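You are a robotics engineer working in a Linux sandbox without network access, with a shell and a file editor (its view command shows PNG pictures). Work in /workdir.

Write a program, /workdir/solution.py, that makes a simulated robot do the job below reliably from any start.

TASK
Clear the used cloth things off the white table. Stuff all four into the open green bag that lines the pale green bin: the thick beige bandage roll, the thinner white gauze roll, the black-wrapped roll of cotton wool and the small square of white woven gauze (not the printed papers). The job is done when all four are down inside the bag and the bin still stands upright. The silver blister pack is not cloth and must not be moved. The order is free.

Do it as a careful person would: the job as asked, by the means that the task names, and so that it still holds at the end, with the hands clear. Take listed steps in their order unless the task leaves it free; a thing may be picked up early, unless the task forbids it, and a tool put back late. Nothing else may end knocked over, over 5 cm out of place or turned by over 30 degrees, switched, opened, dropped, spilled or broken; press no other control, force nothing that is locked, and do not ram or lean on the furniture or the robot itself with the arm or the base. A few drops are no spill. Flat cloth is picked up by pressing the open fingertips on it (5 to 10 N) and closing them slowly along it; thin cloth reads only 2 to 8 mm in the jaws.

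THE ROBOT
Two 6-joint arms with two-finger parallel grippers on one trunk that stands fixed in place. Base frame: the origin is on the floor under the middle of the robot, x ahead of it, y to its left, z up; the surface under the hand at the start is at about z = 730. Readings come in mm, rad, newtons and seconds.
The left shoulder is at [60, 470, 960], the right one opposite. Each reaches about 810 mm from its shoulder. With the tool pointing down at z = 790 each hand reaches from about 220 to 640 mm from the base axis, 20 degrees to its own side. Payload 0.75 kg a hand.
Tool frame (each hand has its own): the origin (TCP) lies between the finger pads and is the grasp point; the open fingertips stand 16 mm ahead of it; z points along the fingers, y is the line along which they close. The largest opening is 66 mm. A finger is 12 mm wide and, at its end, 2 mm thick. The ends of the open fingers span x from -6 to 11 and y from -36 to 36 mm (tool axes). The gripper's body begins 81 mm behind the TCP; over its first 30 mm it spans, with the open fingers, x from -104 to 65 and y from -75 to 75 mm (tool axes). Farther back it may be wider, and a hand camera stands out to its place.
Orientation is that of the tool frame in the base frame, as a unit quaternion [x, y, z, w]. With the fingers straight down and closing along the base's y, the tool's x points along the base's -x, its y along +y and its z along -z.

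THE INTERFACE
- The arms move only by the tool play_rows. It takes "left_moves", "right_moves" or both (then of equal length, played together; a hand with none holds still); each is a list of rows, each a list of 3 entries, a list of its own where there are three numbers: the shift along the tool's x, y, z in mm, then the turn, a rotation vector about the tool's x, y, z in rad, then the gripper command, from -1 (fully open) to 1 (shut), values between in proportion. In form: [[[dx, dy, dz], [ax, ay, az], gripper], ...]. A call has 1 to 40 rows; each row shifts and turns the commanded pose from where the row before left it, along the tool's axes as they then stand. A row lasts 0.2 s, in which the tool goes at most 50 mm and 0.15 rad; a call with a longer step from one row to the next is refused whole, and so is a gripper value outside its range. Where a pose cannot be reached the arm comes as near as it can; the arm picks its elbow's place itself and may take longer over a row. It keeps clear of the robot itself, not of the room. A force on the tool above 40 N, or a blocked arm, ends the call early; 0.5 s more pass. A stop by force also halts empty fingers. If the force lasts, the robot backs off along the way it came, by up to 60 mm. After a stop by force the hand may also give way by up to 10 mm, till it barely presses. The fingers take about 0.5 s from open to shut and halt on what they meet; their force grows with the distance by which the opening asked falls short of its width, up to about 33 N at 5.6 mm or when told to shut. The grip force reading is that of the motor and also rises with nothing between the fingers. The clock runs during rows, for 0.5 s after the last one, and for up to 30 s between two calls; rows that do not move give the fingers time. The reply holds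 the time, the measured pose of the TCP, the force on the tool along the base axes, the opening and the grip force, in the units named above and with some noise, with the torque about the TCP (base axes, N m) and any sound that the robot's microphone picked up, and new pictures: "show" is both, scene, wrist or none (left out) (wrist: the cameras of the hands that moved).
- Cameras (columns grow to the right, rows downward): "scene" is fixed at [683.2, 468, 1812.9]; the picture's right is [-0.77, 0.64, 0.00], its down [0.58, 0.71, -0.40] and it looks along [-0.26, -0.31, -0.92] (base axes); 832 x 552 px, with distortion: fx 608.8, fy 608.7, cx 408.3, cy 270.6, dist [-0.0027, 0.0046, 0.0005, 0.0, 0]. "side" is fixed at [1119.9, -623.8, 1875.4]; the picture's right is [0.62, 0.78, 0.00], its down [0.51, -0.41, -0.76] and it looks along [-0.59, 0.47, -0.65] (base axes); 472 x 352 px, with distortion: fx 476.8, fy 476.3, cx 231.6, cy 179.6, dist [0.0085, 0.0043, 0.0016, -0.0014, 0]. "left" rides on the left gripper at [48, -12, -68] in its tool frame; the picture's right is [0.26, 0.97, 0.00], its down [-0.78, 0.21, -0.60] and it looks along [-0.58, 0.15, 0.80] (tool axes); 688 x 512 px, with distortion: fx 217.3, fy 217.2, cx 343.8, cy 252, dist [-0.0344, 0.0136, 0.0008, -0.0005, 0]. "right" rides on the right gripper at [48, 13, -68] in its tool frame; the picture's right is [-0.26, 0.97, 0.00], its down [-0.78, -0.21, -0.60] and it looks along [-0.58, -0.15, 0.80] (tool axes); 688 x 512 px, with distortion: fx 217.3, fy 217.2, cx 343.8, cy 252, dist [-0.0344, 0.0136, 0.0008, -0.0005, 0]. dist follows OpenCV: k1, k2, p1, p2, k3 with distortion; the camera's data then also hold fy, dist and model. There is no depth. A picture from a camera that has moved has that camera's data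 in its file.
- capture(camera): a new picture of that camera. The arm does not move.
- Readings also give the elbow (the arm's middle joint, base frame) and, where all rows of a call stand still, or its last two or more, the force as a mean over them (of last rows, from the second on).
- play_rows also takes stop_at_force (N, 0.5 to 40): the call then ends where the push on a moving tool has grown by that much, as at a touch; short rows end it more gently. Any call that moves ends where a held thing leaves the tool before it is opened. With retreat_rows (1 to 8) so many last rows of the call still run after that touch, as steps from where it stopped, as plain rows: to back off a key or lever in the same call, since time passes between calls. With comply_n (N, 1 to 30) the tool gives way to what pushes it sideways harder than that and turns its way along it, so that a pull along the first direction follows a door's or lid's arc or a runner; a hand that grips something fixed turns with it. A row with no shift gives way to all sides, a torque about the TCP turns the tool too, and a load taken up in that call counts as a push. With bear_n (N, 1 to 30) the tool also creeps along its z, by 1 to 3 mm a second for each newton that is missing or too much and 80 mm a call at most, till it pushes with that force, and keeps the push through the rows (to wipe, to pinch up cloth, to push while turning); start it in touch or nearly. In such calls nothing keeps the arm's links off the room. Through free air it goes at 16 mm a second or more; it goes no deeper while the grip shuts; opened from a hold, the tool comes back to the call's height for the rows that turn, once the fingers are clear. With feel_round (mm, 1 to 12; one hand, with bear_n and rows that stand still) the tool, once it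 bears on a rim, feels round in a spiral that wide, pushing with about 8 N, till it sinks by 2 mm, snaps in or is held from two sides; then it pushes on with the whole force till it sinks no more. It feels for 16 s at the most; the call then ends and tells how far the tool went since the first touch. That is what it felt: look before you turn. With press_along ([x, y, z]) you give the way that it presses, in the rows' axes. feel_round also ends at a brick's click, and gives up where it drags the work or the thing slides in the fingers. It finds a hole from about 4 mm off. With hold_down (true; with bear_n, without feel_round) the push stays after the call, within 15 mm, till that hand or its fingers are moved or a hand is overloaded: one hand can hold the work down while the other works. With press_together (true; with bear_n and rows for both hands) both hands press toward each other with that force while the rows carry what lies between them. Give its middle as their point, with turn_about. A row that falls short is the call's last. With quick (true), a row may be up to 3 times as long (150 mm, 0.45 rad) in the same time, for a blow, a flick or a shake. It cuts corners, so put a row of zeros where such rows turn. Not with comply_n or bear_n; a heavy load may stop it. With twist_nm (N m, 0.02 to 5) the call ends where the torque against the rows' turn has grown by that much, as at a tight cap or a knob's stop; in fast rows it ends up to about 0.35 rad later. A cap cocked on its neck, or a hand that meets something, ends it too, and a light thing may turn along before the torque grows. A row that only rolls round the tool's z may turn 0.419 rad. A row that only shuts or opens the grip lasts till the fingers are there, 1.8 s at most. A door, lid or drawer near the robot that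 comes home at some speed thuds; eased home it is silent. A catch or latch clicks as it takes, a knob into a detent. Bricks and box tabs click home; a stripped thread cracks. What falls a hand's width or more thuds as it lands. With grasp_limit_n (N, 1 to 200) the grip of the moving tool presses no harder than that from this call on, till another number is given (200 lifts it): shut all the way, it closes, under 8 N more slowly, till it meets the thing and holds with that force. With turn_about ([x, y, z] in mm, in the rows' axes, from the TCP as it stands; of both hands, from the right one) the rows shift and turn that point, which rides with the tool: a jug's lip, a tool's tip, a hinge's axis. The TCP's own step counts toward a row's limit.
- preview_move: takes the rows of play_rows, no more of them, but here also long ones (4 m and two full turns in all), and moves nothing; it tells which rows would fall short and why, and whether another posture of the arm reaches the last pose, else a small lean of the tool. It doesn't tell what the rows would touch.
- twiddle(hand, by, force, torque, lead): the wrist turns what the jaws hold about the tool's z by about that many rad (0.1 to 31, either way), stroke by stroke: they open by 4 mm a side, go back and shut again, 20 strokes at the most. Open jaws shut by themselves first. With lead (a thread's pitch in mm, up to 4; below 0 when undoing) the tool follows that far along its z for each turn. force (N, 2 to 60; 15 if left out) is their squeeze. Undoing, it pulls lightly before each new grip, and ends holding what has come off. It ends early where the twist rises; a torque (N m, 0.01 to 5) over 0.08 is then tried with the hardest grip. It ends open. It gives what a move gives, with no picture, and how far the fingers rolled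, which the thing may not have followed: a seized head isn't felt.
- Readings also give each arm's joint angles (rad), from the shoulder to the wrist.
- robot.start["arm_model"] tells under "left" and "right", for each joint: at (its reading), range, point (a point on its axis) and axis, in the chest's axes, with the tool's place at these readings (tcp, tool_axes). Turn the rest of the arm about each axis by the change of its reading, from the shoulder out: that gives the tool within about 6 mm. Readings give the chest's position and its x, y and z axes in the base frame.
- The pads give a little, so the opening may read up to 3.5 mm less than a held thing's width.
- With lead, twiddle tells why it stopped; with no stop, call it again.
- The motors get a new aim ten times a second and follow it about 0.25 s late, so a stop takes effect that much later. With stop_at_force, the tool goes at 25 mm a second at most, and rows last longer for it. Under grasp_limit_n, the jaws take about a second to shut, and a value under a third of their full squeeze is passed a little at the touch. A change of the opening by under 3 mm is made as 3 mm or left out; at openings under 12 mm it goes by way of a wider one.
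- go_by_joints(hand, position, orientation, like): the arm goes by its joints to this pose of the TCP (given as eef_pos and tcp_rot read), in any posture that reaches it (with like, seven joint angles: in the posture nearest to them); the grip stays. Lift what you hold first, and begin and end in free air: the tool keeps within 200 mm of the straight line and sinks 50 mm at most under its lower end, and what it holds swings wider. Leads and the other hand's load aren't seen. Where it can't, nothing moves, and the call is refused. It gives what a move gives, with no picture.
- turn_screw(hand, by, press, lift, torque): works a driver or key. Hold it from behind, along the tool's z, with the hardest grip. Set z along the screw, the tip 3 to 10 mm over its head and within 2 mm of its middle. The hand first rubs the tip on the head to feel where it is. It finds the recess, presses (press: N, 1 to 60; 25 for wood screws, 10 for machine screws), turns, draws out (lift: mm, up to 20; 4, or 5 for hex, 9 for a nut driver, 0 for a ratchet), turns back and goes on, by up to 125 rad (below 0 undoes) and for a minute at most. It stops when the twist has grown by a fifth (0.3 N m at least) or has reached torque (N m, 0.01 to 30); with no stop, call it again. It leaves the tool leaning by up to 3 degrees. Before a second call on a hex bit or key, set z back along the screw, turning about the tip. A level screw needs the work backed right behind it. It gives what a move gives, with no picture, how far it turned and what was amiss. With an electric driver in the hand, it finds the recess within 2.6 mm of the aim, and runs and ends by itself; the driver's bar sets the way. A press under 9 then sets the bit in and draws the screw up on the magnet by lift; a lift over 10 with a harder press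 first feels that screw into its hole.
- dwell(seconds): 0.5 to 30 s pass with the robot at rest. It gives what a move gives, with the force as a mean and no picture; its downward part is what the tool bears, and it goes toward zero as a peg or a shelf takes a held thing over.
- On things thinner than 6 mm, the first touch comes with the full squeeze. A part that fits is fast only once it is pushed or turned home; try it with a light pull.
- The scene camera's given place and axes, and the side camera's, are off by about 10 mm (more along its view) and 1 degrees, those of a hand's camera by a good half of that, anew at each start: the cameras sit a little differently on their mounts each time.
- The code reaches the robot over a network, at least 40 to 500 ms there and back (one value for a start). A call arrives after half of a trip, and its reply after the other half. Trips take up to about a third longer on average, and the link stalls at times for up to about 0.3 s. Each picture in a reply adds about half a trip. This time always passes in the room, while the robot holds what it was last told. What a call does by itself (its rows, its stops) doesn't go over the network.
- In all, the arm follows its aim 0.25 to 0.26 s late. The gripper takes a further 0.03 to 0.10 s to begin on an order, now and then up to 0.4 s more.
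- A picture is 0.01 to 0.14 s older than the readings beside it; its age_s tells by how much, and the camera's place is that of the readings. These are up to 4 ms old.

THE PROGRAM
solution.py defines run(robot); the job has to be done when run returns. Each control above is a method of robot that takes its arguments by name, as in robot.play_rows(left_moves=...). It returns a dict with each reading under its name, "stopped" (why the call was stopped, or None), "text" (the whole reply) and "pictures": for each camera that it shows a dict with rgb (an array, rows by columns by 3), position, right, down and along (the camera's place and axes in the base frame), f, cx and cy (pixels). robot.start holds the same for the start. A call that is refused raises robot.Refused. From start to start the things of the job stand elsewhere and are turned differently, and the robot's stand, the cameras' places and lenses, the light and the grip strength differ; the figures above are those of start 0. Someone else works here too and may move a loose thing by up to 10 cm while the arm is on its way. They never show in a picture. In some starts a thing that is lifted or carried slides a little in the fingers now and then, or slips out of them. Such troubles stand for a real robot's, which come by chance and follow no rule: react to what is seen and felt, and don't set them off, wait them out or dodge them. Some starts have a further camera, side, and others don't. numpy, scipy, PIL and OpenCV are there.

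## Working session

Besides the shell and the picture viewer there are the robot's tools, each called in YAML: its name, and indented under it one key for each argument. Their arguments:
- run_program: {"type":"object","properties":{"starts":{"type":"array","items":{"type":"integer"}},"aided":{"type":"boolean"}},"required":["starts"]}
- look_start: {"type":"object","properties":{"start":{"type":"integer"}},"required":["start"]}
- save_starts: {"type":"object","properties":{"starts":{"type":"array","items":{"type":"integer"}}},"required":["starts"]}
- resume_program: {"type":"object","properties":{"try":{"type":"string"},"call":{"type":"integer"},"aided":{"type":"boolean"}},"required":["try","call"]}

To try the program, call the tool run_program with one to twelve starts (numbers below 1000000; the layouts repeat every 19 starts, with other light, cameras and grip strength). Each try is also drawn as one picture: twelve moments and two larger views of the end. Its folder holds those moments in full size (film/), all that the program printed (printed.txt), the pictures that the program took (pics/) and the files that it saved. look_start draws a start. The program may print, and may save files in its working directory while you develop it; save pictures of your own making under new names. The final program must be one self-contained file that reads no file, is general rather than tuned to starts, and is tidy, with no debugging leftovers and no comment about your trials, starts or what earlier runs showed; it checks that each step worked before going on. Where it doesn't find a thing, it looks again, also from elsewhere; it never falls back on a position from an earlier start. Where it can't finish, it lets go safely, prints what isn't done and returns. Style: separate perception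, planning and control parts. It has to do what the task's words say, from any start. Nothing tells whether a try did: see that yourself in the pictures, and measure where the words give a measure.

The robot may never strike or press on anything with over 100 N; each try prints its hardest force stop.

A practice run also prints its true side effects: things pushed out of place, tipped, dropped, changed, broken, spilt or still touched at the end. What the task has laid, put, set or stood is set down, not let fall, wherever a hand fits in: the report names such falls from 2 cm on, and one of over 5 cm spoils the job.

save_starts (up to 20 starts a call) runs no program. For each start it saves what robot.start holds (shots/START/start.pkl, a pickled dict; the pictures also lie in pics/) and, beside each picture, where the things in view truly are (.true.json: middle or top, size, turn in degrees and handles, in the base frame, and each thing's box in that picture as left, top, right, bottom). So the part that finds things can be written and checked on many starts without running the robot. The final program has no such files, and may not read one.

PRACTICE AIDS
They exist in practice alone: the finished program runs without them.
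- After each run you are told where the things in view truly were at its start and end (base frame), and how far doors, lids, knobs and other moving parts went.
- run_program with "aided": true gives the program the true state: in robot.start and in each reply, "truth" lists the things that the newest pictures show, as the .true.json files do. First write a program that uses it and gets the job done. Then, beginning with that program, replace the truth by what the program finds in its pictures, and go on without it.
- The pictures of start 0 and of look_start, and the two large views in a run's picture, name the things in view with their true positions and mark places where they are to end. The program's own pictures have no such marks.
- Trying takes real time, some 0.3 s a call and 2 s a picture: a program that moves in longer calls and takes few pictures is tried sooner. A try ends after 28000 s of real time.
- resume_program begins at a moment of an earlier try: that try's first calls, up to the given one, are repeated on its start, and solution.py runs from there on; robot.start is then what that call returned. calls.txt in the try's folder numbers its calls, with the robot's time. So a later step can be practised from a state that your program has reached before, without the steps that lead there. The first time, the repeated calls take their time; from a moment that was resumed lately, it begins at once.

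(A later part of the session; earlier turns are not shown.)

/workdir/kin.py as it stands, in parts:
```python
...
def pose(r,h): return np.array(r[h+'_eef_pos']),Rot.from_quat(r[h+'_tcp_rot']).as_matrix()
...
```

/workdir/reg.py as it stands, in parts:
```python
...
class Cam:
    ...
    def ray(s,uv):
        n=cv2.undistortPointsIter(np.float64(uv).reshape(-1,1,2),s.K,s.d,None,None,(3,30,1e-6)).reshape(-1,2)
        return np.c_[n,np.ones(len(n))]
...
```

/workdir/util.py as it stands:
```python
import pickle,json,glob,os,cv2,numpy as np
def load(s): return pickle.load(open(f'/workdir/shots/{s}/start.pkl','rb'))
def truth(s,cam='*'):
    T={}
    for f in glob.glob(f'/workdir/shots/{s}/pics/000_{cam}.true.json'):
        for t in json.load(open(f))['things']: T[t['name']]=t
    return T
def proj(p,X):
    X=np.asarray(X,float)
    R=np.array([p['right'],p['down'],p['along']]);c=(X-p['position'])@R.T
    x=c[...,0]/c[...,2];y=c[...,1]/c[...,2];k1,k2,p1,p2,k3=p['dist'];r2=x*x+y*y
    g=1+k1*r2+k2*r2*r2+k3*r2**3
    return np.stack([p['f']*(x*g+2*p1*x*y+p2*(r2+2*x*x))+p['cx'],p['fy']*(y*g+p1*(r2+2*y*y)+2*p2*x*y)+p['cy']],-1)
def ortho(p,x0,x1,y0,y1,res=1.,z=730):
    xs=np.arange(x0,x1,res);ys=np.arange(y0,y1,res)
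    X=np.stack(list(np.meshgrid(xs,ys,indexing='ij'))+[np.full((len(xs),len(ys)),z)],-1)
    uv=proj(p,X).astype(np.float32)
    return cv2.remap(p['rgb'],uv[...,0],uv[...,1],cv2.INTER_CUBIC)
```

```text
truly, at the start (base frame, mm): blister pack middle [523.0, -186.0, 732.0], turned -150.0 degrees; crepe bandage middle [459.0, 30.0, 750.0]; waste bin middle [407.0, 331.0, 861.0], turned -47.0 degrees; gauze bandage middle [320.0, 30.0, 745.0]; cotton wool roll middle [450.0, -79.0, 747.0]; gauze swab middle [320.0, -90.0, 731.0], its own corners [[300.0, -135.0, 731.0], [365.0, -110.0, 731.0], [340.0, -45.0, 731.0], [275.0, -70.0, 731.0]], 100% lying open; hand gel pump bottle pump middle [312.0, -575.0, 928.0], slid to -0.0 (shut 0.0, open 13.0); lid middle [310.0, -670.0, 940.0], turned 100.0 degrees; lid middle [405.0, -540.0, 859.0], turned 80.0 degrees; bin liner middle [409.0, 329.0, 875.0]; hand gel pump bottle middle [310.0, -565.0, 818.0], turned 100.0 degrees; bin handle middle [523.0, 222.0, 891.0], turned to -0.0 degrees (shut 0.0, open 220.0); medicine bottle middle [405.0, -540.0, 798.0], turned 80.0 degrees; water bottle middle [310.0, -670.0, 836.0], turned 100.0 degrees; rubber stamp middle [300.0, -475.0, 769.0], turned 80.0 degrees; inspection card middle [405.0, -435.0, 730.0], its own corners [[352.0, -478.0, 730.0], [462.0, -472.0, 730.0], [458.0, -392.0, 730.0], [348.0, -398.0, 730.0]], 100% lying open
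truly, at the end (base frame, mm): blister pack middle [523.0, -186.0, 732.0], turned -150.0 degrees; crepe bandage middle [459.0, 30.0, 750.0]; waste bin middle [407.0, 331.0, 861.0], turned -47.0 degrees; gauze bandage middle [320.0, 30.0, 745.0]; cotton wool roll middle [450.0, -79.0, 747.0]; gauze swab middle [320.0, -90.0, 731.0], its own corners [[300.0, -135.0, 731.0], [365.0, -110.0, 731.0], [340.0, -45.0, 731.0], [275.0, -70.0, 731.0]], 100% lying open; bin liner middle [409.0, 329.0, 875.0]; contents list middle [335.0, -295.0, 731.0], its own corners [[288.0, -372.0, 730.0], [393.0, -365.0, 730.0], [382.0, -218.0, 730.0], [278.0, -225.0, 731.0]], 100% lying open; hand gel pump bottle pump middle [312.0, -575.0, 928.0], slid to -0.0 (shut 0.0, open 13.0); lid middle [405.0, -540.0, 859.0], turned 80.0 degrees; tweezer arm middle [457.0, -341.0, 735.0], turned to -0.0 degrees (shut 0.0, open 2.0); Monday lid middle [522.0, -272.0, 754.0], turned to -0.0 degrees (shut 0.0, open 125.0); tweezers middle [450.0, -340.0, 732.0], turned 84.0 degrees; Tuesday lid middle [548.0, -271.0, 754.0], turned to -0.0 degrees (shut 0.0, open 125.0); rubber stamp middle [300.0, -475.0, 769.0], turned 80.0 degrees; inspection card middle [405.0, -435.0, 730.0], its own corners [[352.0, -478.0, 730.0], [462.0, -472.0, 730.0], [458.0, -392.0, 730.0], [348.0, -398.0, 730.0]], 100% lying open
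truly, parts that move: hand gel pump bottle pump slides from 0 (shut) to 13 (open) mm: -0 at the start, -0 to -0 on the way, -0 at the end; bin handle turns from 0 (shut) to 220 (open) degrees: -0 at the start, -0 to -0 on the way, -0 at the end; tweezer arm turns from 0 (shut) to 2 (open) degrees: -0 at the start, -0 to -0 on the way, -0 at the end; Monday lid turns from 0 (shut) to 125 (open) degrees: -0 at the start, -0 to -0 on the way, -0 at the end; Tuesday lid turns from 0 (shut) to 125 (open) degrees: -0 at the start, -0 to -0 on the way, -0 at the end; Wednesday lid turns from 0 (shut) to 125 (open) degrees: -0 at the start, -0 to -0 on the way, -0 at the end; Thursday lid turns from 0 (shut) to 125 (open) degrees: -0 at the start, -0 to -0 on the way, -0 at the end; Friday lid turns from 0 (shut) to 125 (open) degrees: -0 at the start, -0 to -0 on the way, -0 at the end

start 20: the program ran to its end; ended at 25 s after 12 calls; force stops 0; side effects: none; picture: runs/004_start20/film.png
truly, at the start (base frame, mm): blister pack middle [441.0, -115.0, 732.0], turned 85.0 degrees; crepe bandage middle [509.0, 80.0, 750.0]; waste bin middle [445.0, 374.0, 861.0], turned -104.0 degrees; gauze bandage middle [370.0, 80.0, 745.0]; cotton wool roll middle [500.0, -29.0, 747.0]; gauze swab middle [370.0, -40.0, 731.0], its own corners [[350.0, -85.0, 731.0], [415.0, -60.0, 731.0], [390.0, 5.0, 731.0], [325.0, -20.0, 731.0]], 100% lying open; hand gel pump bottle pump middle [362.0, -525.0, 928.0], slid to -0.0 (shut 0.0, open 13.0); lid middle [360.0, -620.0, 940.0], turned 100.0 degrees; bin handle middle [417.0, 217.0, 891.0], turned to -0.0 degrees (shut 0.0, open 220.0); bin liner middle [444.0, 372.0, 875.0]; lid middle [455.0, -490.0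, 859.0], turned 80.0 degrees; hand gel pump bottle middle [360.0, -515.0, 818.0], turned 100.0 degrees; water bottle middle [360.0, -620.0, 836.0], turned 100.0 degrees; medicine bottle middle [455.0, -490.0, 798.0], turned 80.0 degrees; rubber stamp middle [350.0, -425.0, 769.0], turned 80.0 degrees; tumbler middle [450.0, -600.0, 776.0], turned 0.0 degrees
truly, at the end (base frame, mm): blister pack middle [441.0, -115.0, 732.0], turned 85.0 degrees; crepe bandage middle [509.0, 80.0, 750.0]; waste bin middle [445.0, 374.0, 861.0], turned -104.0 degrees; gauze bandage middle [370.0, 80.0, 745.0]; cotton wool roll middle [500.0, -29.0, 747.0]; gauze swab middle [370.0, -40.0, 731.0], its own corners [[350.0, -85.0, 731.0], [415.0, -60.0, 731.0], [390.0, 5.0, 731.0], [325.0, -20.0, 731.0]], 100% lying open; bin liner middle [444.0, 372.0, 875.0]; hand gel pump bottle pump middle [362.0, -525.0, 928.0], slid to -0.0 (shut 0.0, open 13.0); lid middle [455.0, -490.0, 859.0], turned 80.0 degrees; contents list middle [385.0, -245.0, 731.0], its own corners [[338.0, -322.0, 730.0], [443.0, -315.0, 730.0], [432.0, -168.0, 730.0], [328.0, -175.0, 731.0]], 100% lying open; bin handle middle [417.0, 217.0, 891.0], turned to -0.0 degrees (shut 0.0, open 220.0); rubber stamp middle [350.0, -425.0, 769.0], turned 80.0 degrees; hand gel pump bottle middle [360.0, -515.0, 818.0], turned 100.0 degrees; tweezer arm middle [507.0, -291.0, 735.0], turned to -0.0 degrees (shut 0.0, open 2.0); inspection card middle [455.0, -385.0, 730.0], its own corners [[402.0, -428.0, 730.0], [512.0, -422.0, 730.0], [508.0, -342.0, 730.0], [398.0, -348.0, 730.0]], 100% lying open; tweezers middle [500.0, -290.0, 732.0], turned 84.0 degrees
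truly, parts that move: hand gel pump bottle pump slides from 0 (shut) to 13 (open) mm: -0 at the start, -0 to -0 on the way, -0 at the end; bin handle turns from 0 (shut) to 220 (open) degrees: -0 at the start, -0 to -0 on the way, -0 at the end; tweezer arm turns from 0 (shut) to 2 (open) degrees: -0 at the start, -0 to -0 on the way, -0 at the end; Monday lid turns from 0 (shut) to 125 (open) degrees: -0 at the start, -0 to -0 on the way, -0 at the end; Tuesday lid turns from 0 (shut) to 125 (open) degrees: -0 at the start, -0 to -0 on the way, -0 at the end; Wednesday lid turns from 0 (shut) to 125 (open) degrees: -0 at the start, -0 to -0 on the way, -0 at the end; Thursday lid turns from 0 (shut) to 125 (open) degrees: -0 at the start, -0 to -0 on the way, -0 at the end; Friday lid turns from 0 (shut) to 125 (open) degrees: -0 at the start, -0 to -0 on the way, -0 at the end

start 23: the program ran to its end; ended at 32 s after 12 calls; force stops 0; side effects: none; picture: runs/004_start23/film.png
truly, at the start (base frame, mm): blister pack middle [623.0, -149.0, 732.0], turned 179.0 degrees; crepe bandage middle [509.0, 80.0, 750.0]; waste bin middle [470.0, 323.0, 861.0], turned 4.0 degrees; gauze bandage middle [370.0, 80.0, 745.0]; cotton wool roll middle [500.0, -29.0, 747.0]; gauze swab middle [370.0, -40.0, 731.0], its own corners [[350.0, -85.0, 731.0], [415.0, -60.0, 731.0], [390.0, 5.0, 731.0], [325.0, -20.0, 731.0]], 100% lying open; hand gel pump bottle pump middle [362.0, -525.0, 928.0], slid to -0.0 (shut 0.0, open 13.0); lid middle [360.0, -620.0, 940.0], turned 100.0 degrees; lid middle [455.0, -490.0, 859.0], turned 80.0 degrees; hand gel pump bottle middle [360.0, -515.0, 818.0], turned 100.0 degrees; bin liner middle [472.0,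 323.0, 875.0]; water bottle middle [360.0, -620.0, 836.0], turned 100.0 degrees; medicine bottle middle [455.0, -490.0, 798.0], turned 80.0 degrees; rubber stamp middle [350.0, -425.0, 769.0], turned 80.0 degrees; tumbler middle [450.0, -600.0, 776.0], turned 0.0 degrees
truly, at the end (base frame, mm): blister pack middle [623.0, -149.0, 732.0], turned 179.0 degrees; crepe bandage middle [509.0, 80.0, 750.0]; waste bin middle [470.0, 323.0, 861.0], turned 4.0 degrees; gauze bandage middle [370.0, 80.0, 745.0]; cotton wool roll middle [500.0, -29.0, 747.0]; gauze swab middle [370.0, -40.0, 731.0], its own corners [[350.0, -85.0, 731.0], [415.0, -60.0, 731.0], [390.0, 5.0, 731.0], [325.0, -20.0, 731.0]], 100% lying open; hand gel pump bottle pump middle [362.0, -525.0, 928.0], slid to -0.0 (shut 0.0, open 13.0); bin liner middle [472.0, 323.0, 875.0]; lid middle [455.0, -490.0, 859.0], turned 80.0 degrees; contents list middle [385.0, -245.0, 731.0], its own corners [[338.0, -322.0, 730.0], [443.0, -315.0, 730.0], [432.0, -168.0, 730.0], [328.0, -175.0, 731.0]], 100% lying open; rubber stamp middle [350.0, -425.0, 769.0], turned 80.0 degrees; tweezer arm middle [507.0, -291.0, 735.0], turned to -0.0 degrees (shut 0.0, open 2.0); hand gel pump bottle middle [360.0, -515.0, 818.0], turned 100.0 degrees; tweezers middle [500.0, -290.0, 732.0], turned 84.0 degrees; inspection card middle [455.0, -385.0, 730.0], its own corners [[402.0, -428.0, 730.0], [512.0, -422.0, 730.0], [508.0, -342.0, 730.0], [398.0, -348.0, 730.0]], 100% lying open; medicine bottle middle [455.0, -490.0, 798.0], turned 80.0 degrees
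truly, parts that move: hand gel pump bottle pump slides from 0 (shut) to 13 (open) mm: -0 at the start, -0 to -0 on the way, -0 at the end; bin handle turns from 0 (shut) to 220 (open) degrees: -0 at the start, -0 to -0 on the way, -0 at the end; tweezer arm turns from 0 (shut) to 2 (open) degrees: -0 at the start, -0 to -0 on the way, -0 at the end; Monday lid turns from 0 (shut) to 125 (open) degrees: -0 at the start, -0 to -0 on the way, -0 at the end; Tuesday lid turns from 0 (shut) to 125 (open) degrees: -0 at the start, -0 to -0 on the way, -0 at the end; Wednesday lid turns from 0 (shut) to 125 (open) degrees: -0 at the start, -0 to -0 on the way, -0 at the end; Thursday lid turns from 0 (shut) to 125 (open) degrees: -0 at the start, -0 to -0 on the way, -0 at the end; Friday lid turns from 0 (shut) to 125 (open) degrees: -0 at the start, -0 to -0 on the way, -0 at the end

start 26: the program ran to its end; ended at 25 s after 12 calls; force stops 0; side effects: none; picture: runs/004_start26/film.png
truly, at the start (base frame, mm): blister pack middle [500.0, -115.0, 732.0], turned -132.0 degrees; crepe bandage middle [559.0, 80.0, 750.0]; waste bin middle [499.0, 325.0, 861.0], turned 176.0 degrees; gauze bandage middle [420.0, 80.0, 745.0]; cotton wool roll middle [550.0, -29.0, 747.0]; gauze swab middle [420.0, -40.0, 731.0], its own corners [[400.0, -85.0, 731.0], [465.0, -60.0, 731.0], [440.0, 5.0, 731.0], [375.0, -20.0, 731.0]], 100% lying open; hand gel pump bottle pump middle [412.0, -525.0, 928.0], slid to -0.0 (shut 0.0, open 13.0); lid middle [410.0, -620.0, 940.0], turned 100.0 degrees; bin handle middle [340.0, 325.0, 891.0], turned to -0.0 degrees (shut 0.0, open 220.0); lid middle [505.0, -490.0, 859.0], turned 80.0 degrees; bin liner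 middle [497.0, 325.0, 875.0]; hand gel pump bottle middle [410.0, -515.0, 818.0], turned 100.0 degrees; water bottle middle [410.0, -620.0, 836.0], turned 100.0 degrees; rubber stamp middle [400.0, -425.0, 769.0], turned 80.0 degrees; medicine bottle middle [505.0, -490.0, 798.0], turned 80.0 degrees
truly, at the end (base frame, mm): blister pack middle [500.0, -115.0, 732.0], turned -132.0 degrees; crepe bandage middle [559.0, 80.0, 750.0]; waste bin middle [499.0, 325.0, 861.0], turned 176.0 degrees; gauze bandage middle [420.0, 80.0, 745.0]; cotton wool roll middle [550.0, -29.0, 747.0]; gauze swab middle [420.0, -40.0, 731.0], its own corners [[400.0, -85.0, 731.0], [465.0, -60.0, 731.0], [440.0, 5.0, 731.0], [375.0, -20.0, 731.0]], 100% lying open; bin handle middle [340.0, 325.0, 891.0], turned to -0.0 degrees (shut 0.0, open 220.0); hand gel pump bottle pump middle [412.0, -525.0, 928.0], slid to -0.0 (shut 0.0, open 13.0); bin liner middle [497.0, 325.0, 875.0]; contents list middle [435.0, -245.0, 731.0], its own corners [[388.0, -322.0, 730.0], [493.0, -315.0, 730.0], [482.0, -168.0, 730.0], [378.0, -175.0, 731.0]], 100% lying open; lid middle [505.0, -490.0, 859.0], turned 80.0 degrees; rubber stamp middle [400.0, -425.0, 769.0], turned 80.0 degrees; hand gel pump bottle middle [410.0, -515.0, 818.0], turned 100.0 degrees; lid middle [410.0, -620.0, 940.0], turned 100.0 degrees; inspection card middle [505.0, -385.0, 730.0], its own corners [[452.0, -428.0, 730.0], [562.0, -422.0, 730.0], [558.0, -342.0, 730.0], [448.0, -348.0, 730.0]], 100% lying open; tweezer arm middle [557.0, -291.0, 735.0], turned to -0.0 degrees (shut 0.0, open 2.0)
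truly, parts that move: hand gel pump bottle pump slides from 0 (shut) to 13 (open) mm: -0 at the start, -0 to -0 on the way, -0 at the end; bin handle turns from 0 (shut) to 220 (open) degrees: -0 at the start, -0 to -0 on the way, -0 at the end; tweezer arm turns from 0 (shut) to 2 (open) degrees: -0 at the start, -0 to -0 on the way, -0 at the end; Monday lid turns from 0 (shut) to 125 (open) degrees: -0 at the start, -0 to -0 on the way, -0 at the end; Tuesday lid turns from 0 (shut) to 125 (open) degrees: -0 at the start, -0 to -0 on the way, -0 at the end; Wednesday lid turns from 0 (shut) to 125 (open) degrees: -0 at the start, -0 to -0 on the way, -0 at the end; Thursday lid turns from 0 (shut) to 125 (open) degrees: -0 at the start, -0 to -0 on the way, -0 at the end; Friday lid turns from 0 (shut) to 125 (open) degrees: -0 at the start, -0 to -0 on the way, -0 at the end

start 27: the program ran to its end; ended at 25 s after 12 calls; force stops 0; side effects: none; picture: runs/004_start27/film.png
truly, at the start (base frame, mm): blister pack middle [533.0, -109.0, 732.0], turned 119.0 degrees; crepe bandage middle [509.0, 80.0, 750.0]; waste bin middle [404.0, 372.0, 861.0], turned 164.0 degrees; gauze bandage middle [370.0, 80.0, 745.0]; cotton wool roll middle [500.0, -29.0, 747.0]; gauze swab middle [370.0, -40.0, 731.0], its own corners [[350.0, -85.0, 731.0], [415.0, -60.0, 731.0], [390.0, 5.0, 731.0], [325.0, -20.0, 731.0]], 100% lying open; hand gel pump bottle pump middle [362.0, -525.0, 928.0], slid to -0.0 (shut 0.0, open 13.0); lid middle [360.0, -620.0, 940.0], turned 100.0 degrees; lid middle [455.0, -490.0, 859.0], turned 80.0 degrees; bin handle middle [248.0, 403.0, 891.0], turned to -0.0 degrees (shut 0.0, open 220.0); bin liner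 middle [402.0, 373.0, 875.0]; hand gel pump bottle middle [360.0, -515.0, 818.0], turned 100.0 degrees; water bottle middle [360.0, -620.0, 836.0], turned 100.0 degrees; medicine bottle middle [455.0, -490.0, 798.0], turned 80.0 degrees; rubber stamp middle [350.0, -425.0, 769.0], turned 80.0 degrees; tumbler middle [450.0, -600.0, 776.0], turned 0.0 degrees
truly, at the end (base frame, mm): blister pack middle [533.0, -109.0, 732.0], turned 119.0 degrees; crepe bandage middle [509.0, 80.0, 750.0]; waste bin middle [404.0, 372.0, 861.0], turned 164.0 degrees; gauze bandage middle [370.0, 80.0, 745.0]; cotton wool roll middle [500.0, -29.0, 747.0]; gauze swab middle [370.0, -40.0, 731.0], its own corners [[350.0, -85.0, 731.0], [415.0, -60.0, 731.0], [390.0, 5.0, 731.0], [325.0, -20.0, 731.0]], 100% lying open; bin handle middle [248.0, 403.0, 891.0], turned to -0.0 degrees (shut 0.0, open 220.0); bin liner middle [402.0, 373.0, 875.0]; hand gel pump bottle pump middle [362.0, -525.0, 928.0], slid to -0.0 (shut 0.0, open 13.0); lid middle [455.0, -490.0, 859.0], turned 80.0 degrees; contents list middle [385.0, -245.0, 731.0], its own corners [[338.0, -322.0, 730.0], [443.0, -315.0, 730.0], [432.0, -168.0, 730.0], [328.0, -175.0, 731.0]], 100% lying open; rubber stamp middle [350.0, -425.0, 769.0], turned 80.0 degrees; tweezer arm middle [507.0, -291.0, 735.0], turned to -0.0 degrees (shut 0.0, open 2.0); hand gel pump bottle middle [360.0, -515.0, 818.0], turned 100.0 degrees; tweezers middle [500.0, -290.0, 732.0], turned 84.0 degrees; inspection card middle [455.0, -385.0, 730.0], its own corners [[402.0, -428.0, 730.0], [512.0, -422.0, 730.0], [508.0, -342.0, 730.0], [398.0, -348.0, 730.0]], 100% lying open
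truly, parts that move: hand gel pump bottle pump slides from 0 (shut) to 13 (open) mm: -0 at the start, -0 to -0 on the way, -0 at the end; bin handle turns from 0 (shut) to 220 (open) degrees: -0 at the start, -0 to -0 on the way, -0 at the end; tweezer arm turns from 0 (shut) to 2 (open) degrees: -0 at the start, -0 to -0 on the way, -0 at the end; Monday lid turns from 0 (shut) to 125 (open) degrees: -0 at the start, -0 to -0 on the way, -0 at the end; Tuesday lid turns from 0 (shut) to 125 (open) degrees: -0 at the start, -0 to -0 on the way, -0 at the end; Wednesday lid turns from 0 (shut) to 125 (open) degrees: -0 at the start, -0 to -0 on the way, -0 at the end; Thursday lid turns from 0 (shut) to 125 (open) degrees: -0 at the start, -0 to -0 on the way, -0 at the end; Friday lid turns from 0 (shut) to 125 (open) degrees: -0 at the start, -0 to -0 on the way, -0 at the end

start 29: the program ran to its end; ended at 26 s after 12 calls; force stops 0; side effects: none; picture: runs/004_start29/film.png
truly, at the start (base frame, mm): blister pack middle [492.0, -164.0, 732.0], turned 138.0 degrees; crepe bandage middle [509.0, 80.0, 750.0]; waste bin middle [430.0, 284.0, 861.0], turned -36.0 degrees; gauze bandage middle [370.0, 80.0, 745.0]; cotton wool roll middle [500.0, -29.0, 747.0]; gauze swab middle [370.0, -40.0, 731.0], its own corners [[350.0, -85.0, 731.0], [415.0, -60.0, 731.0], [390.0, 5.0, 731.0], [325.0, -20.0, 731.0]], 100% lying open; hand gel pump bottle pump middle [362.0, -525.0, 928.0], slid to -0.0 (shut 0.0, open 13.0); lid middle [360.0, -620.0, 940.0], turned 100.0 degrees; lid middle [455.0, -490.0, 859.0], turned 80.0 degrees; bin liner middle [432.0, 283.0, 875.0]; hand gel pump bottle middle [360.0, -515.0, 818.0], turned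 100.0 degrees; water bottle middle [360.0, -620.0, 836.0], turned 100.0 degrees; bin handle middle [565.0, 199.0, 891.0], turned to -0.0 degrees (shut 0.0, open 220.0); medicine bottle middle [455.0, -490.0, 798.0], turned 80.0 degrees; rubber stamp middle [350.0, -425.0, 769.0], turned 80.0 degrees; tumbler middle [450.0, -600.0, 776.0], turned 0.0 degrees
truly, at the end (base frame, mm): blister pack middle [492.0, -164.0, 732.0], turned 138.0 degrees; crepe bandage middle [509.0, 80.0, 750.0]; waste bin middle [430.0, 284.0, 861.0], turned -36.0 degrees; gauze bandage middle [370.0, 80.0, 745.0]; cotton wool roll middle [500.0, -29.0, 747.0]; gauze swab middle [370.0, -40.0, 731.0], its own corners [[350.0, -85.0, 731.0], [415.0, -60.0, 731.0], [390.0, 5.0, 731.0], [325.0, -20.0, 731.0]], 100% lying open; hand gel pump bottle pump middle [362.0, -525.0, 928.0], slid to -0.0 (shut 0.0, open 13.0); bin liner middle [432.0, 283.0, 875.0]; lid middle [455.0, -490.0, 859.0], turned 80.0 degrees; contents list middle [385.0, -245.0, 731.0], its own corners [[338.0, -322.0, 730.0], [443.0, -315.0, 730.0], [432.0, -168.0, 730.0], [328.0, -175.0, 731.0]], 100% lying open; rubber stamp middle [350.0, -425.0, 769.0], turned 80.0 degrees; hand gel pump bottle middle [360.0, -515.0, 818.0], turned 100.0 degrees; tweezer arm middle [507.0, -291.0, 735.0], turned to -0.0 degrees (shut 0.0, open 2.0); inspection card middle [455.0, -385.0, 730.0], its own corners [[402.0, -428.0, 730.0], [512.0, -422.0, 730.0], [508.0, -342.0, 730.0], [398.0, -348.0, 730.0]], 100% lying open; tweezers middle [500.0, -290.0, 732.0], turned 84.0 degrees; lid middle [360.0, -620.0, 940.0], turned 100.0 degrees
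truly, parts that move: hand gel pump bottle pump slides from 0 (shut) to 13 (open) mm: -0 at the start, -0 to -0 on the way, -0 at the end; bin handle turns from 0 (shut) to 220 (open) degrees: -0 at the start, -0 to -0 on the way, -0 at the end; tweezer arm turns from 0 (shut) to 2 (open) degrees: -0 at the start, -0 to -0 on the way, -0 at the end; Monday lid turns from 0 (shut) to 125 (open) degrees: -0 at the start, -0 to -0 on the way, -0 at the end; Tuesday lid turns from 0 (shut) to 125 (open) degrees: -0 at the start, -0 to -0 on the way, -0 at the end; Wednesday lid turns from 0 (shut) to 125 (open) degrees: -0 at the start, -0 to -0 on the way, -0 at the end; Thursday lid turns from 0 (shut) to 125 (open) degrees: -0 at the start, -0 to -0 on the way, -0 at the end; Friday lid turns from 0 (shut) to 125 (open) degrees: -0 at the start, -0 to -0 on the way, -0 at the end

start 35: the program ran to its end; ended at 25 s after 12 calls; force stops 0; side effects: none; picture: runs/004_start35/film.png
truly, at the start (base frame, mm): blister pack middle [633.0, -121.0, 732.0], turned 87.0 degrees; crepe bandage middle [559.0, 80.0, 750.0]; waste bin middle [507.0, 333.0, 861.0], turned 153.0 degrees; gauze bandage middle [420.0, 80.0, 745.0]; cotton wool roll middle [550.0, -29.0, 747.0]; gauze swab middle [420.0, -40.0, 731.0], its own corners [[400.0, -85.0, 731.0], [465.0, -60.0, 731.0], [440.0, 5.0, 731.0], [375.0, -20.0, 731.0]], 100% lying open; hand gel pump bottle pump middle [412.0, -525.0, 928.0], slid to -0.0 (shut 0.0, open 13.0); lid middle [410.0, -620.0, 940.0], turned 100.0 degrees; bin handle middle [361.0, 396.0, 891.0], turned to -0.0 degrees (shut 0.0, open 220.0); bin liner middle [505.0, 334.0, 875.0]; lid middle [505.0, -490.0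, 859.0], turned 80.0 degrees; hand gel pump bottle middle [410.0, -515.0, 818.0], turned 100.0 degrees; water bottle middle [410.0, -620.0, 836.0], turned 100.0 degrees; rubber stamp middle [400.0, -425.0, 769.0], turned 80.0 degrees; medicine bottle middle [505.0, -490.0, 798.0], turned 80.0 degrees
truly, at the end (base frame, mm): blister pack middle [633.0, -121.0, 732.0], turned 87.0 degrees; crepe bandage middle [559.0, 80.0, 750.0]; waste bin middle [507.0, 333.0, 861.0], turned 153.0 degrees; gauze bandage middle [420.0, 80.0, 745.0]; cotton wool roll middle [550.0, -29.0, 747.0]; gauze swab middle [420.0, -40.0, 731.0], its own corners [[400.0, -85.0, 731.0], [465.0, -60.0, 731.0], [440.0, 5.0, 731.0], [375.0, -20.0, 731.0]], 100% lying open; bin handle middle [361.0, 396.0, 891.0], turned to -0.0 degrees (shut 0.0, open 220.0); hand gel pump bottle pump middle [412.0, -525.0, 928.0], slid to -0.0 (shut 0.0, open 13.0); bin liner middle [505.0, 334.0, 875.0]; contents list middle [435.0, -245.0, 731.0], its own corners [[388.0, -322.0, 730.0], [493.0, -315.0, 730.0], [482.0, -168.0, 730.0], [378.0, -175.0, 731.0]], 100% lying open; lid middle [505.0, -490.0, 859.0], turned 80.0 degrees; rubber stamp middle [400.0, -425.0, 769.0], turned 80.0 degrees; hand gel pump bottle middle [410.0, -515.0, 818.0], turned 100.0 degrees; lid middle [410.0, -620.0, 940.0], turned 100.0 degrees; inspection card middle [505.0, -385.0, 730.0], its own corners [[452.0, -428.0, 730.0], [562.0, -422.0, 730.0], [558.0, -342.0, 730.0], [448.0, -348.0, 730.0]], 100% lying open; tweezer arm middle [557.0, -291.0, 735.0], turned to -0.0 degrees (shut 0.0, open 2.0)
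truly, parts that move: hand gel pump bottle pump slides from 0 (shut) to 13 (open) mm: -0 at the start, -0 to -0 on the way, -0 at the end; bin handle turns from 0 (shut) to 220 (open) degrees: -0 at the start, -0 to -0 on the way, -0 at the end; tweezer arm turns from 0 (shut) to 2 (open) degrees: -0 at the start, -0 to -0 on the way, -0 at the end; Monday lid turns from 0 (shut) to 125 (open) degrees: -0 at the start, -0 to -0 on the way, -0 at the end; Tuesday lid turns from 0 (shut) to 125 (open) degrees: -0 at the start, -0 to -0 on the way, -0 at the end; Wednesday lid turns from 0 (shut) to 125 (open) degrees: -0 at the start, -0 to -0 on the way, -0 at the end; Thursday lid turns from 0 (shut) to 125 (open) degrees: -0 at the start, -0 to -0 on the way, -0 at the end; Friday lid turns from 0 (shut) to 125 (open) degrees: -0 at the start, -0 to -0 on the way, -0 at the end

start 37: the program ran to its end; ended at 26 s after 12 calls; force stops 0; side effects: none; picture: runs/004_start37/film.png
truly, at the start (base frame, mm): blister pack middle [533.0, -98.0, 732.0], turned -95.0 degrees; crepe bandage middle [559.0, 80.0, 750.0]; waste bin middle [444.0, 279.0, 861.0], turned 81.0 degrees; gauze bandage middle [420.0, 80.0, 745.0]; cotton wool roll middle [550.0, -29.0, 747.0]; gauze swab middle [420.0, -40.0, 731.0], its own corners [[400.0, -85.0, 731.0], [465.0, -60.0, 731.0], [440.0, 5.0, 731.0], [375.0, -20.0, 731.0]], 100% lying open; hand gel pump bottle pump middle [412.0, -525.0, 928.0], slid to -0.0 (shut 0.0, open 13.0); lid middle [410.0, -620.0, 940.0], turned 100.0 degrees; bin liner middle [444.0, 281.0, 875.0]; lid middle [505.0, -490.0, 859.0], turned 80.0 degrees; hand gel pump bottle middle [410.0, -515.0, 818.0], turned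 100.0 degrees; water bottle middle [410.0, -620.0, 836.0], turned 100.0 degrees; bin handle middle [457.0, 438.0, 891.0], turned to -0.0 degrees (shut 0.0, open 220.0); rubber stamp middle [400.0, -425.0, 769.0], turned 80.0 degrees; medicine bottle middle [505.0, -490.0, 798.0], turned 80.0 degrees
truly, at the end (base frame, mm): blister pack middle [533.0, -98.0, 732.0], turned -95.0 degrees; crepe bandage middle [559.0, 80.0, 750.0]; waste bin middle [444.0, 279.0, 861.0], turned 81.0 degrees; gauze bandage middle [420.0, 80.0, 745.0]; cotton wool roll middle [550.0, -35.0, 747.0]; gauze swab middle [420.0, -40.0, 731.0], its own corners [[400.0, -85.0, 731.0], [465.0, -60.0, 731.0], [440.0, 5.0, 731.0], [375.0, -20.0, 731.0]], 100% lying open; bin handle middle [457.0, 438.0, 891.0], turned to -0.0 degrees (shut 0.0, open 220.0); hand gel pump bottle pump middle [412.0, -525.0, 928.0], slid to -0.0 (shut 0.0, open 13.0); bin liner middle [444.0, 281.0, 875.0]; contents list middle [435.0, -245.0, 731.0], its own corners [[388.0, -322.0, 730.0], [493.0, -315.0, 730.0], [482.0, -168.0, 730.0], [378.0, -175.0, 731.0]], 100% lying open; lid middle [505.0, -490.0, 859.0], turned 80.0 degrees; rubber stamp middle [400.0, -425.0, 769.0], turned 80.0 degrees; hand gel pump bottle middle [410.0, -515.0, 818.0], turned 100.0 degrees; lid middle [410.0, -620.0, 940.0], turned 100.0 degrees; inspection card middle [505.0, -385.0, 730.0], its own corners [[452.0, -428.0, 730.0], [562.0, -422.0, 730.0], [558.0, -342.0, 730.0], [448.0, -348.0, 730.0]], 100% lying open; tweezer arm middle [557.0, -291.0, 735.0], turned to -0.0 degrees (shut 0.0, open 2.0)
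truly, parts that move: hand gel pump bottle pump slides from 0 (shut) to 13 (open) mm: -0 at the start, -0 to -0 on the way, -0 at the end; bin handle turns from 0 (shut) to 220 (open) degrees: -0 at the start, -0 to -0 on the way, -0 at the end; tweezer arm turns from 0 (shut) to 2 (open) degrees: -0 at the start, -0 to -0 on the way, -0 at the end; Monday lid turns from 0 (shut) to 125 (open) degrees: -0 at the start, -0 to -0 on the way, -0 at the end; Tuesday lid turns from 0 (shut) to 125 (open) degrees: -0 at the start, -0 to -0 on the way, -0 at the end; Wednesday lid turns from 0 (shut) to 125 (open) degrees: -0 at the start, -0 to -0 on the way, -0 at the end; Thursday lid turns from 0 (shut) to 125 (open) degrees: -0 at the start, -0 to -0 on the way, -0 at the end; Friday lid turns from 0 (shut) to 125 (open) degrees: -0 at the start, -0 to -0 on the way, -0 at the end

start 51: the program ran to its end; ended at 24 s after 12 calls; force stops 0; side effects: none; picture: runs/004_start51/film.png
truly, at the start (base frame, mm): blister pack middle [421.0, -130.0, 732.0], turned 2.0 degrees; crepe bandage middle [509.0, 80.0, 750.0]; waste bin middle [392.0, 350.0, 861.0], turned -87.0 degrees; gauze bandage middle [370.0, 80.0, 745.0]; cotton wool roll middle [500.0, -29.0, 747.0]; gauze swab middle [370.0, -40.0, 731.0], its own corners [[350.0, -85.0, 731.0], [415.0, -60.0, 731.0], [390.0, 5.0, 731.0], [325.0, -20.0, 731.0]], 100% lying open; hand gel pump bottle pump middle [362.0, -525.0, 928.0], slid to -0.0 (shut 0.0, open 13.0); lid middle [360.0, -620.0, 940.0], turned 100.0 degrees; bin handle middle [411.0, 192.0, 891.0], turned to -0.0 degrees (shut 0.0, open 220.0); lid middle [455.0, -490.0, 859.0], turned 80.0 degrees; bin liner middle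 [392.0, 348.0, 875.0]; hand gel pump bottle middle [360.0, -515.0, 818.0], turned 100.0 degrees; water bottle middle [360.0, -620.0, 836.0], turned 100.0 degrees; medicine bottle middle [455.0, -490.0, 798.0], turned 80.0 degrees; rubber stamp middle [350.0, -425.0, 769.0], turned 80.0 degrees; tumbler middle [450.0, -600.0, 776.0], turned 0.0 degrees
truly, at the end (base frame, mm): blister pack middle [421.0, -130.0, 732.0], turned 2.0 degrees; crepe bandage middle [509.0, 80.0, 750.0]; waste bin middle [392.0, 350.0, 861.0], turned -87.0 degrees; gauze bandage middle [370.0, 80.0, 745.0]; cotton wool roll middle [500.0, -29.0, 747.0]; gauze swab middle [370.0, -40.0, 731.0], its own corners [[350.0, -85.0, 731.0], [415.0, -60.0, 731.0], [390.0, 5.0, 731.0], [325.0, -20.0, 731.0]], 100% lying open; bin liner middle [392.0, 348.0, 875.0]; hand gel pump bottle pump middle [362.0, -525.0, 928.0], slid to -0.0 (shut 0.0, open 13.0); lid middle [455.0, -490.0, 859.0], turned 80.0 degrees; contents list middle [385.0, -245.0, 731.0], its own corners [[338.0, -322.0, 730.0], [443.0, -315.0, 730.0], [432.0, -168.0, 730.0], [328.0, -175.0, 731.0]], 100% lying open; rubber stamp middle [350.0, -425.0, 769.0], turned 80.0 degrees; bin handle middle [411.0, 192.0, 891.0], turned to -0.0 degrees (shut 0.0, open 220.0); hand gel pump bottle middle [360.0, -515.0, 818.0], turned 100.0 degrees; tweezer arm middle [507.0, -291.0, 735.0], turned to -0.0 degrees (shut 0.0, open 2.0); inspection card middle [455.0, -385.0, 730.0], its own corners [[402.0, -428.0, 730.0], [512.0, -422.0, 730.0], [508.0, -342.0, 730.0], [398.0, -348.0, 730.0]], 100% lying open; tweezers middle [500.0, -290.0, 732.0], turned 84.0 degrees
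truly, parts that move: hand gel pump bottle pump slides from 0 (shut) to 13 (open) mm: -0 at the start, -0 to -0 on the way, -0 at the end; bin handle turns from 0 (shut) to 220 (open) degrees: -0 at the start, -0 to -0 on the way, -0 at the end; tweezer arm turns from 0 (shut) to 2 (open) degrees: -0 at the start, -0 to -0 on the way, -0 at the end; Monday lid turns from 0 (shut) to 125 (open) degrees: -0 at the start, -0 to -0 on the way, -0 at the end; Tuesday lid turns from 0 (shut) to 125 (open) degrees: -0 at the start, -0 to -0 on the way, -0 at the end; Wednesday lid turns from 0 (shut) to 125 (open) degrees: -0 at the start, -0 to -0 on the way, -0 at the end; Thursday lid turns from 0 (shut) to 125 (open) degrees: -0 at the start, -0 to -0 on the way, -0 at the end; Friday lid turns from 0 (shut) to 125 (open) degrees: -0 at the start, -0 to -0 on the way, -0 at the end
```

```bash
cd /workdir; mkdir -p src; cat > t4.py <<'E'
import pickle,glob,cv2,numpy as np
from reg import Cam
from kin import pose
def corners(ims):
    g=np.max([cv2.GaussianBlur(i.mean(2)/np.percentile(i[:200].mean(2),85),(0,0),.7) for i in ims],0).astype(np.float32)
    dark=np.uint8(g<.42);dark=cv2.morphologyEx(dark,cv2.MORPH_OPEN,np.ones((2,2)))
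    n,lab,st,_=cv2.connectedComponentsWithStats(dark)
    m=np.isin(lab,np.flatnonzero(st[:,4]>5000)[1:]);v,u=np.nonzero(m[:300])
    out=[]
    for s in(1,-1):
        k=(u-344)*s<0;i=np.argmax((s*u-v*1.3)[k]);p=np.float32([[u[k][i],v[k][i]]])
        out.append(cv2.cornerSubPix(np.clip(g,.25,.6),p,(5,5),(-1,-1),(3,30,.01))[0])
    return np.array(out),g
tiles=[];A={'left':[],'right':[]}
for f in sorted(glob.glob('runs/004*/log.pkl')):
    L=pickle.load(open(f,'rb'))
    for h in['left','right']:
        rs=[r for k,r in L if k in(h,'start') and r[h+'_opening']>64][:3]
        c,g=corners([r['pictures'][h]['rgb'] for r in rs])
        cam=Cam(rs[0]['pictures'][h]);p,R=pose(rs[0],h)
        d=cam.ray(c)@cam.R.T@R;o=(cam.p-p)@R
        X=o+d*((16-o[2])/d[:,2:]);A[h].append(X)
        for q in c:
            t=cv2.getRectSubPix(g,(40,40),tuple(map(float,q)));t=cv2.cvtColor(np.uint8(np.clip(cv2.resize(t,(130,130),interpolation=cv2.INTER_CUBIC),0,1)*255),cv2.COLOR_GRAY2BGR);cv2.circle(t,(65,65),2,(0,0,255),-1);tiles.append(t)
for h in A: print(h,np.mean(A[h],0).round(1).tolist(),np.std(A[h],0).round(1).tolist(),np.round([a[1]-a[0] for a in A[h]],1)[:,:2].tolist())
cv2.imwrite('v/a.png',np.vstack([np.hstack(tiles[i:i+12]) for i in range(0,48,12)]))
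E
python3 t4.py
```

```text
left [[4.5, -32.3, 16.0], [4.4, 33.9, 16.0]] [[4.1, 3.6, 0.0], [4.2, 4.8, 0.0]] [[-0.4, 60.9], [-0.2, 68.8], [-0.3, 63.5], [-0.3, 69.0], [-0.3, 59.6], [0.3, 68.3], [-0.1, 74.7], [0.5, 68.5], [0.2, 60.8], [0.8, 68.0], [-0.2, 64.2], [-0.8, 67.8]]
right [[42.5, -4.7, 16.0], [61.0, 20.4, 16.0]] [[28.3, 25.6, 0.0], [16.6, 4.7, 0.0]] [[1.5, 0.9], [-0.0, 0.0], [59.2, 65.5], [59.1, 54.8], [-0.2, 1.4], [-0.1, 0.5], [-0.1, 0.5], [-0.1, 0.5], [-0.6, 68.1], [55.6, 53.1], [47.0, 56.3], [-0.1, 0.5]]
```

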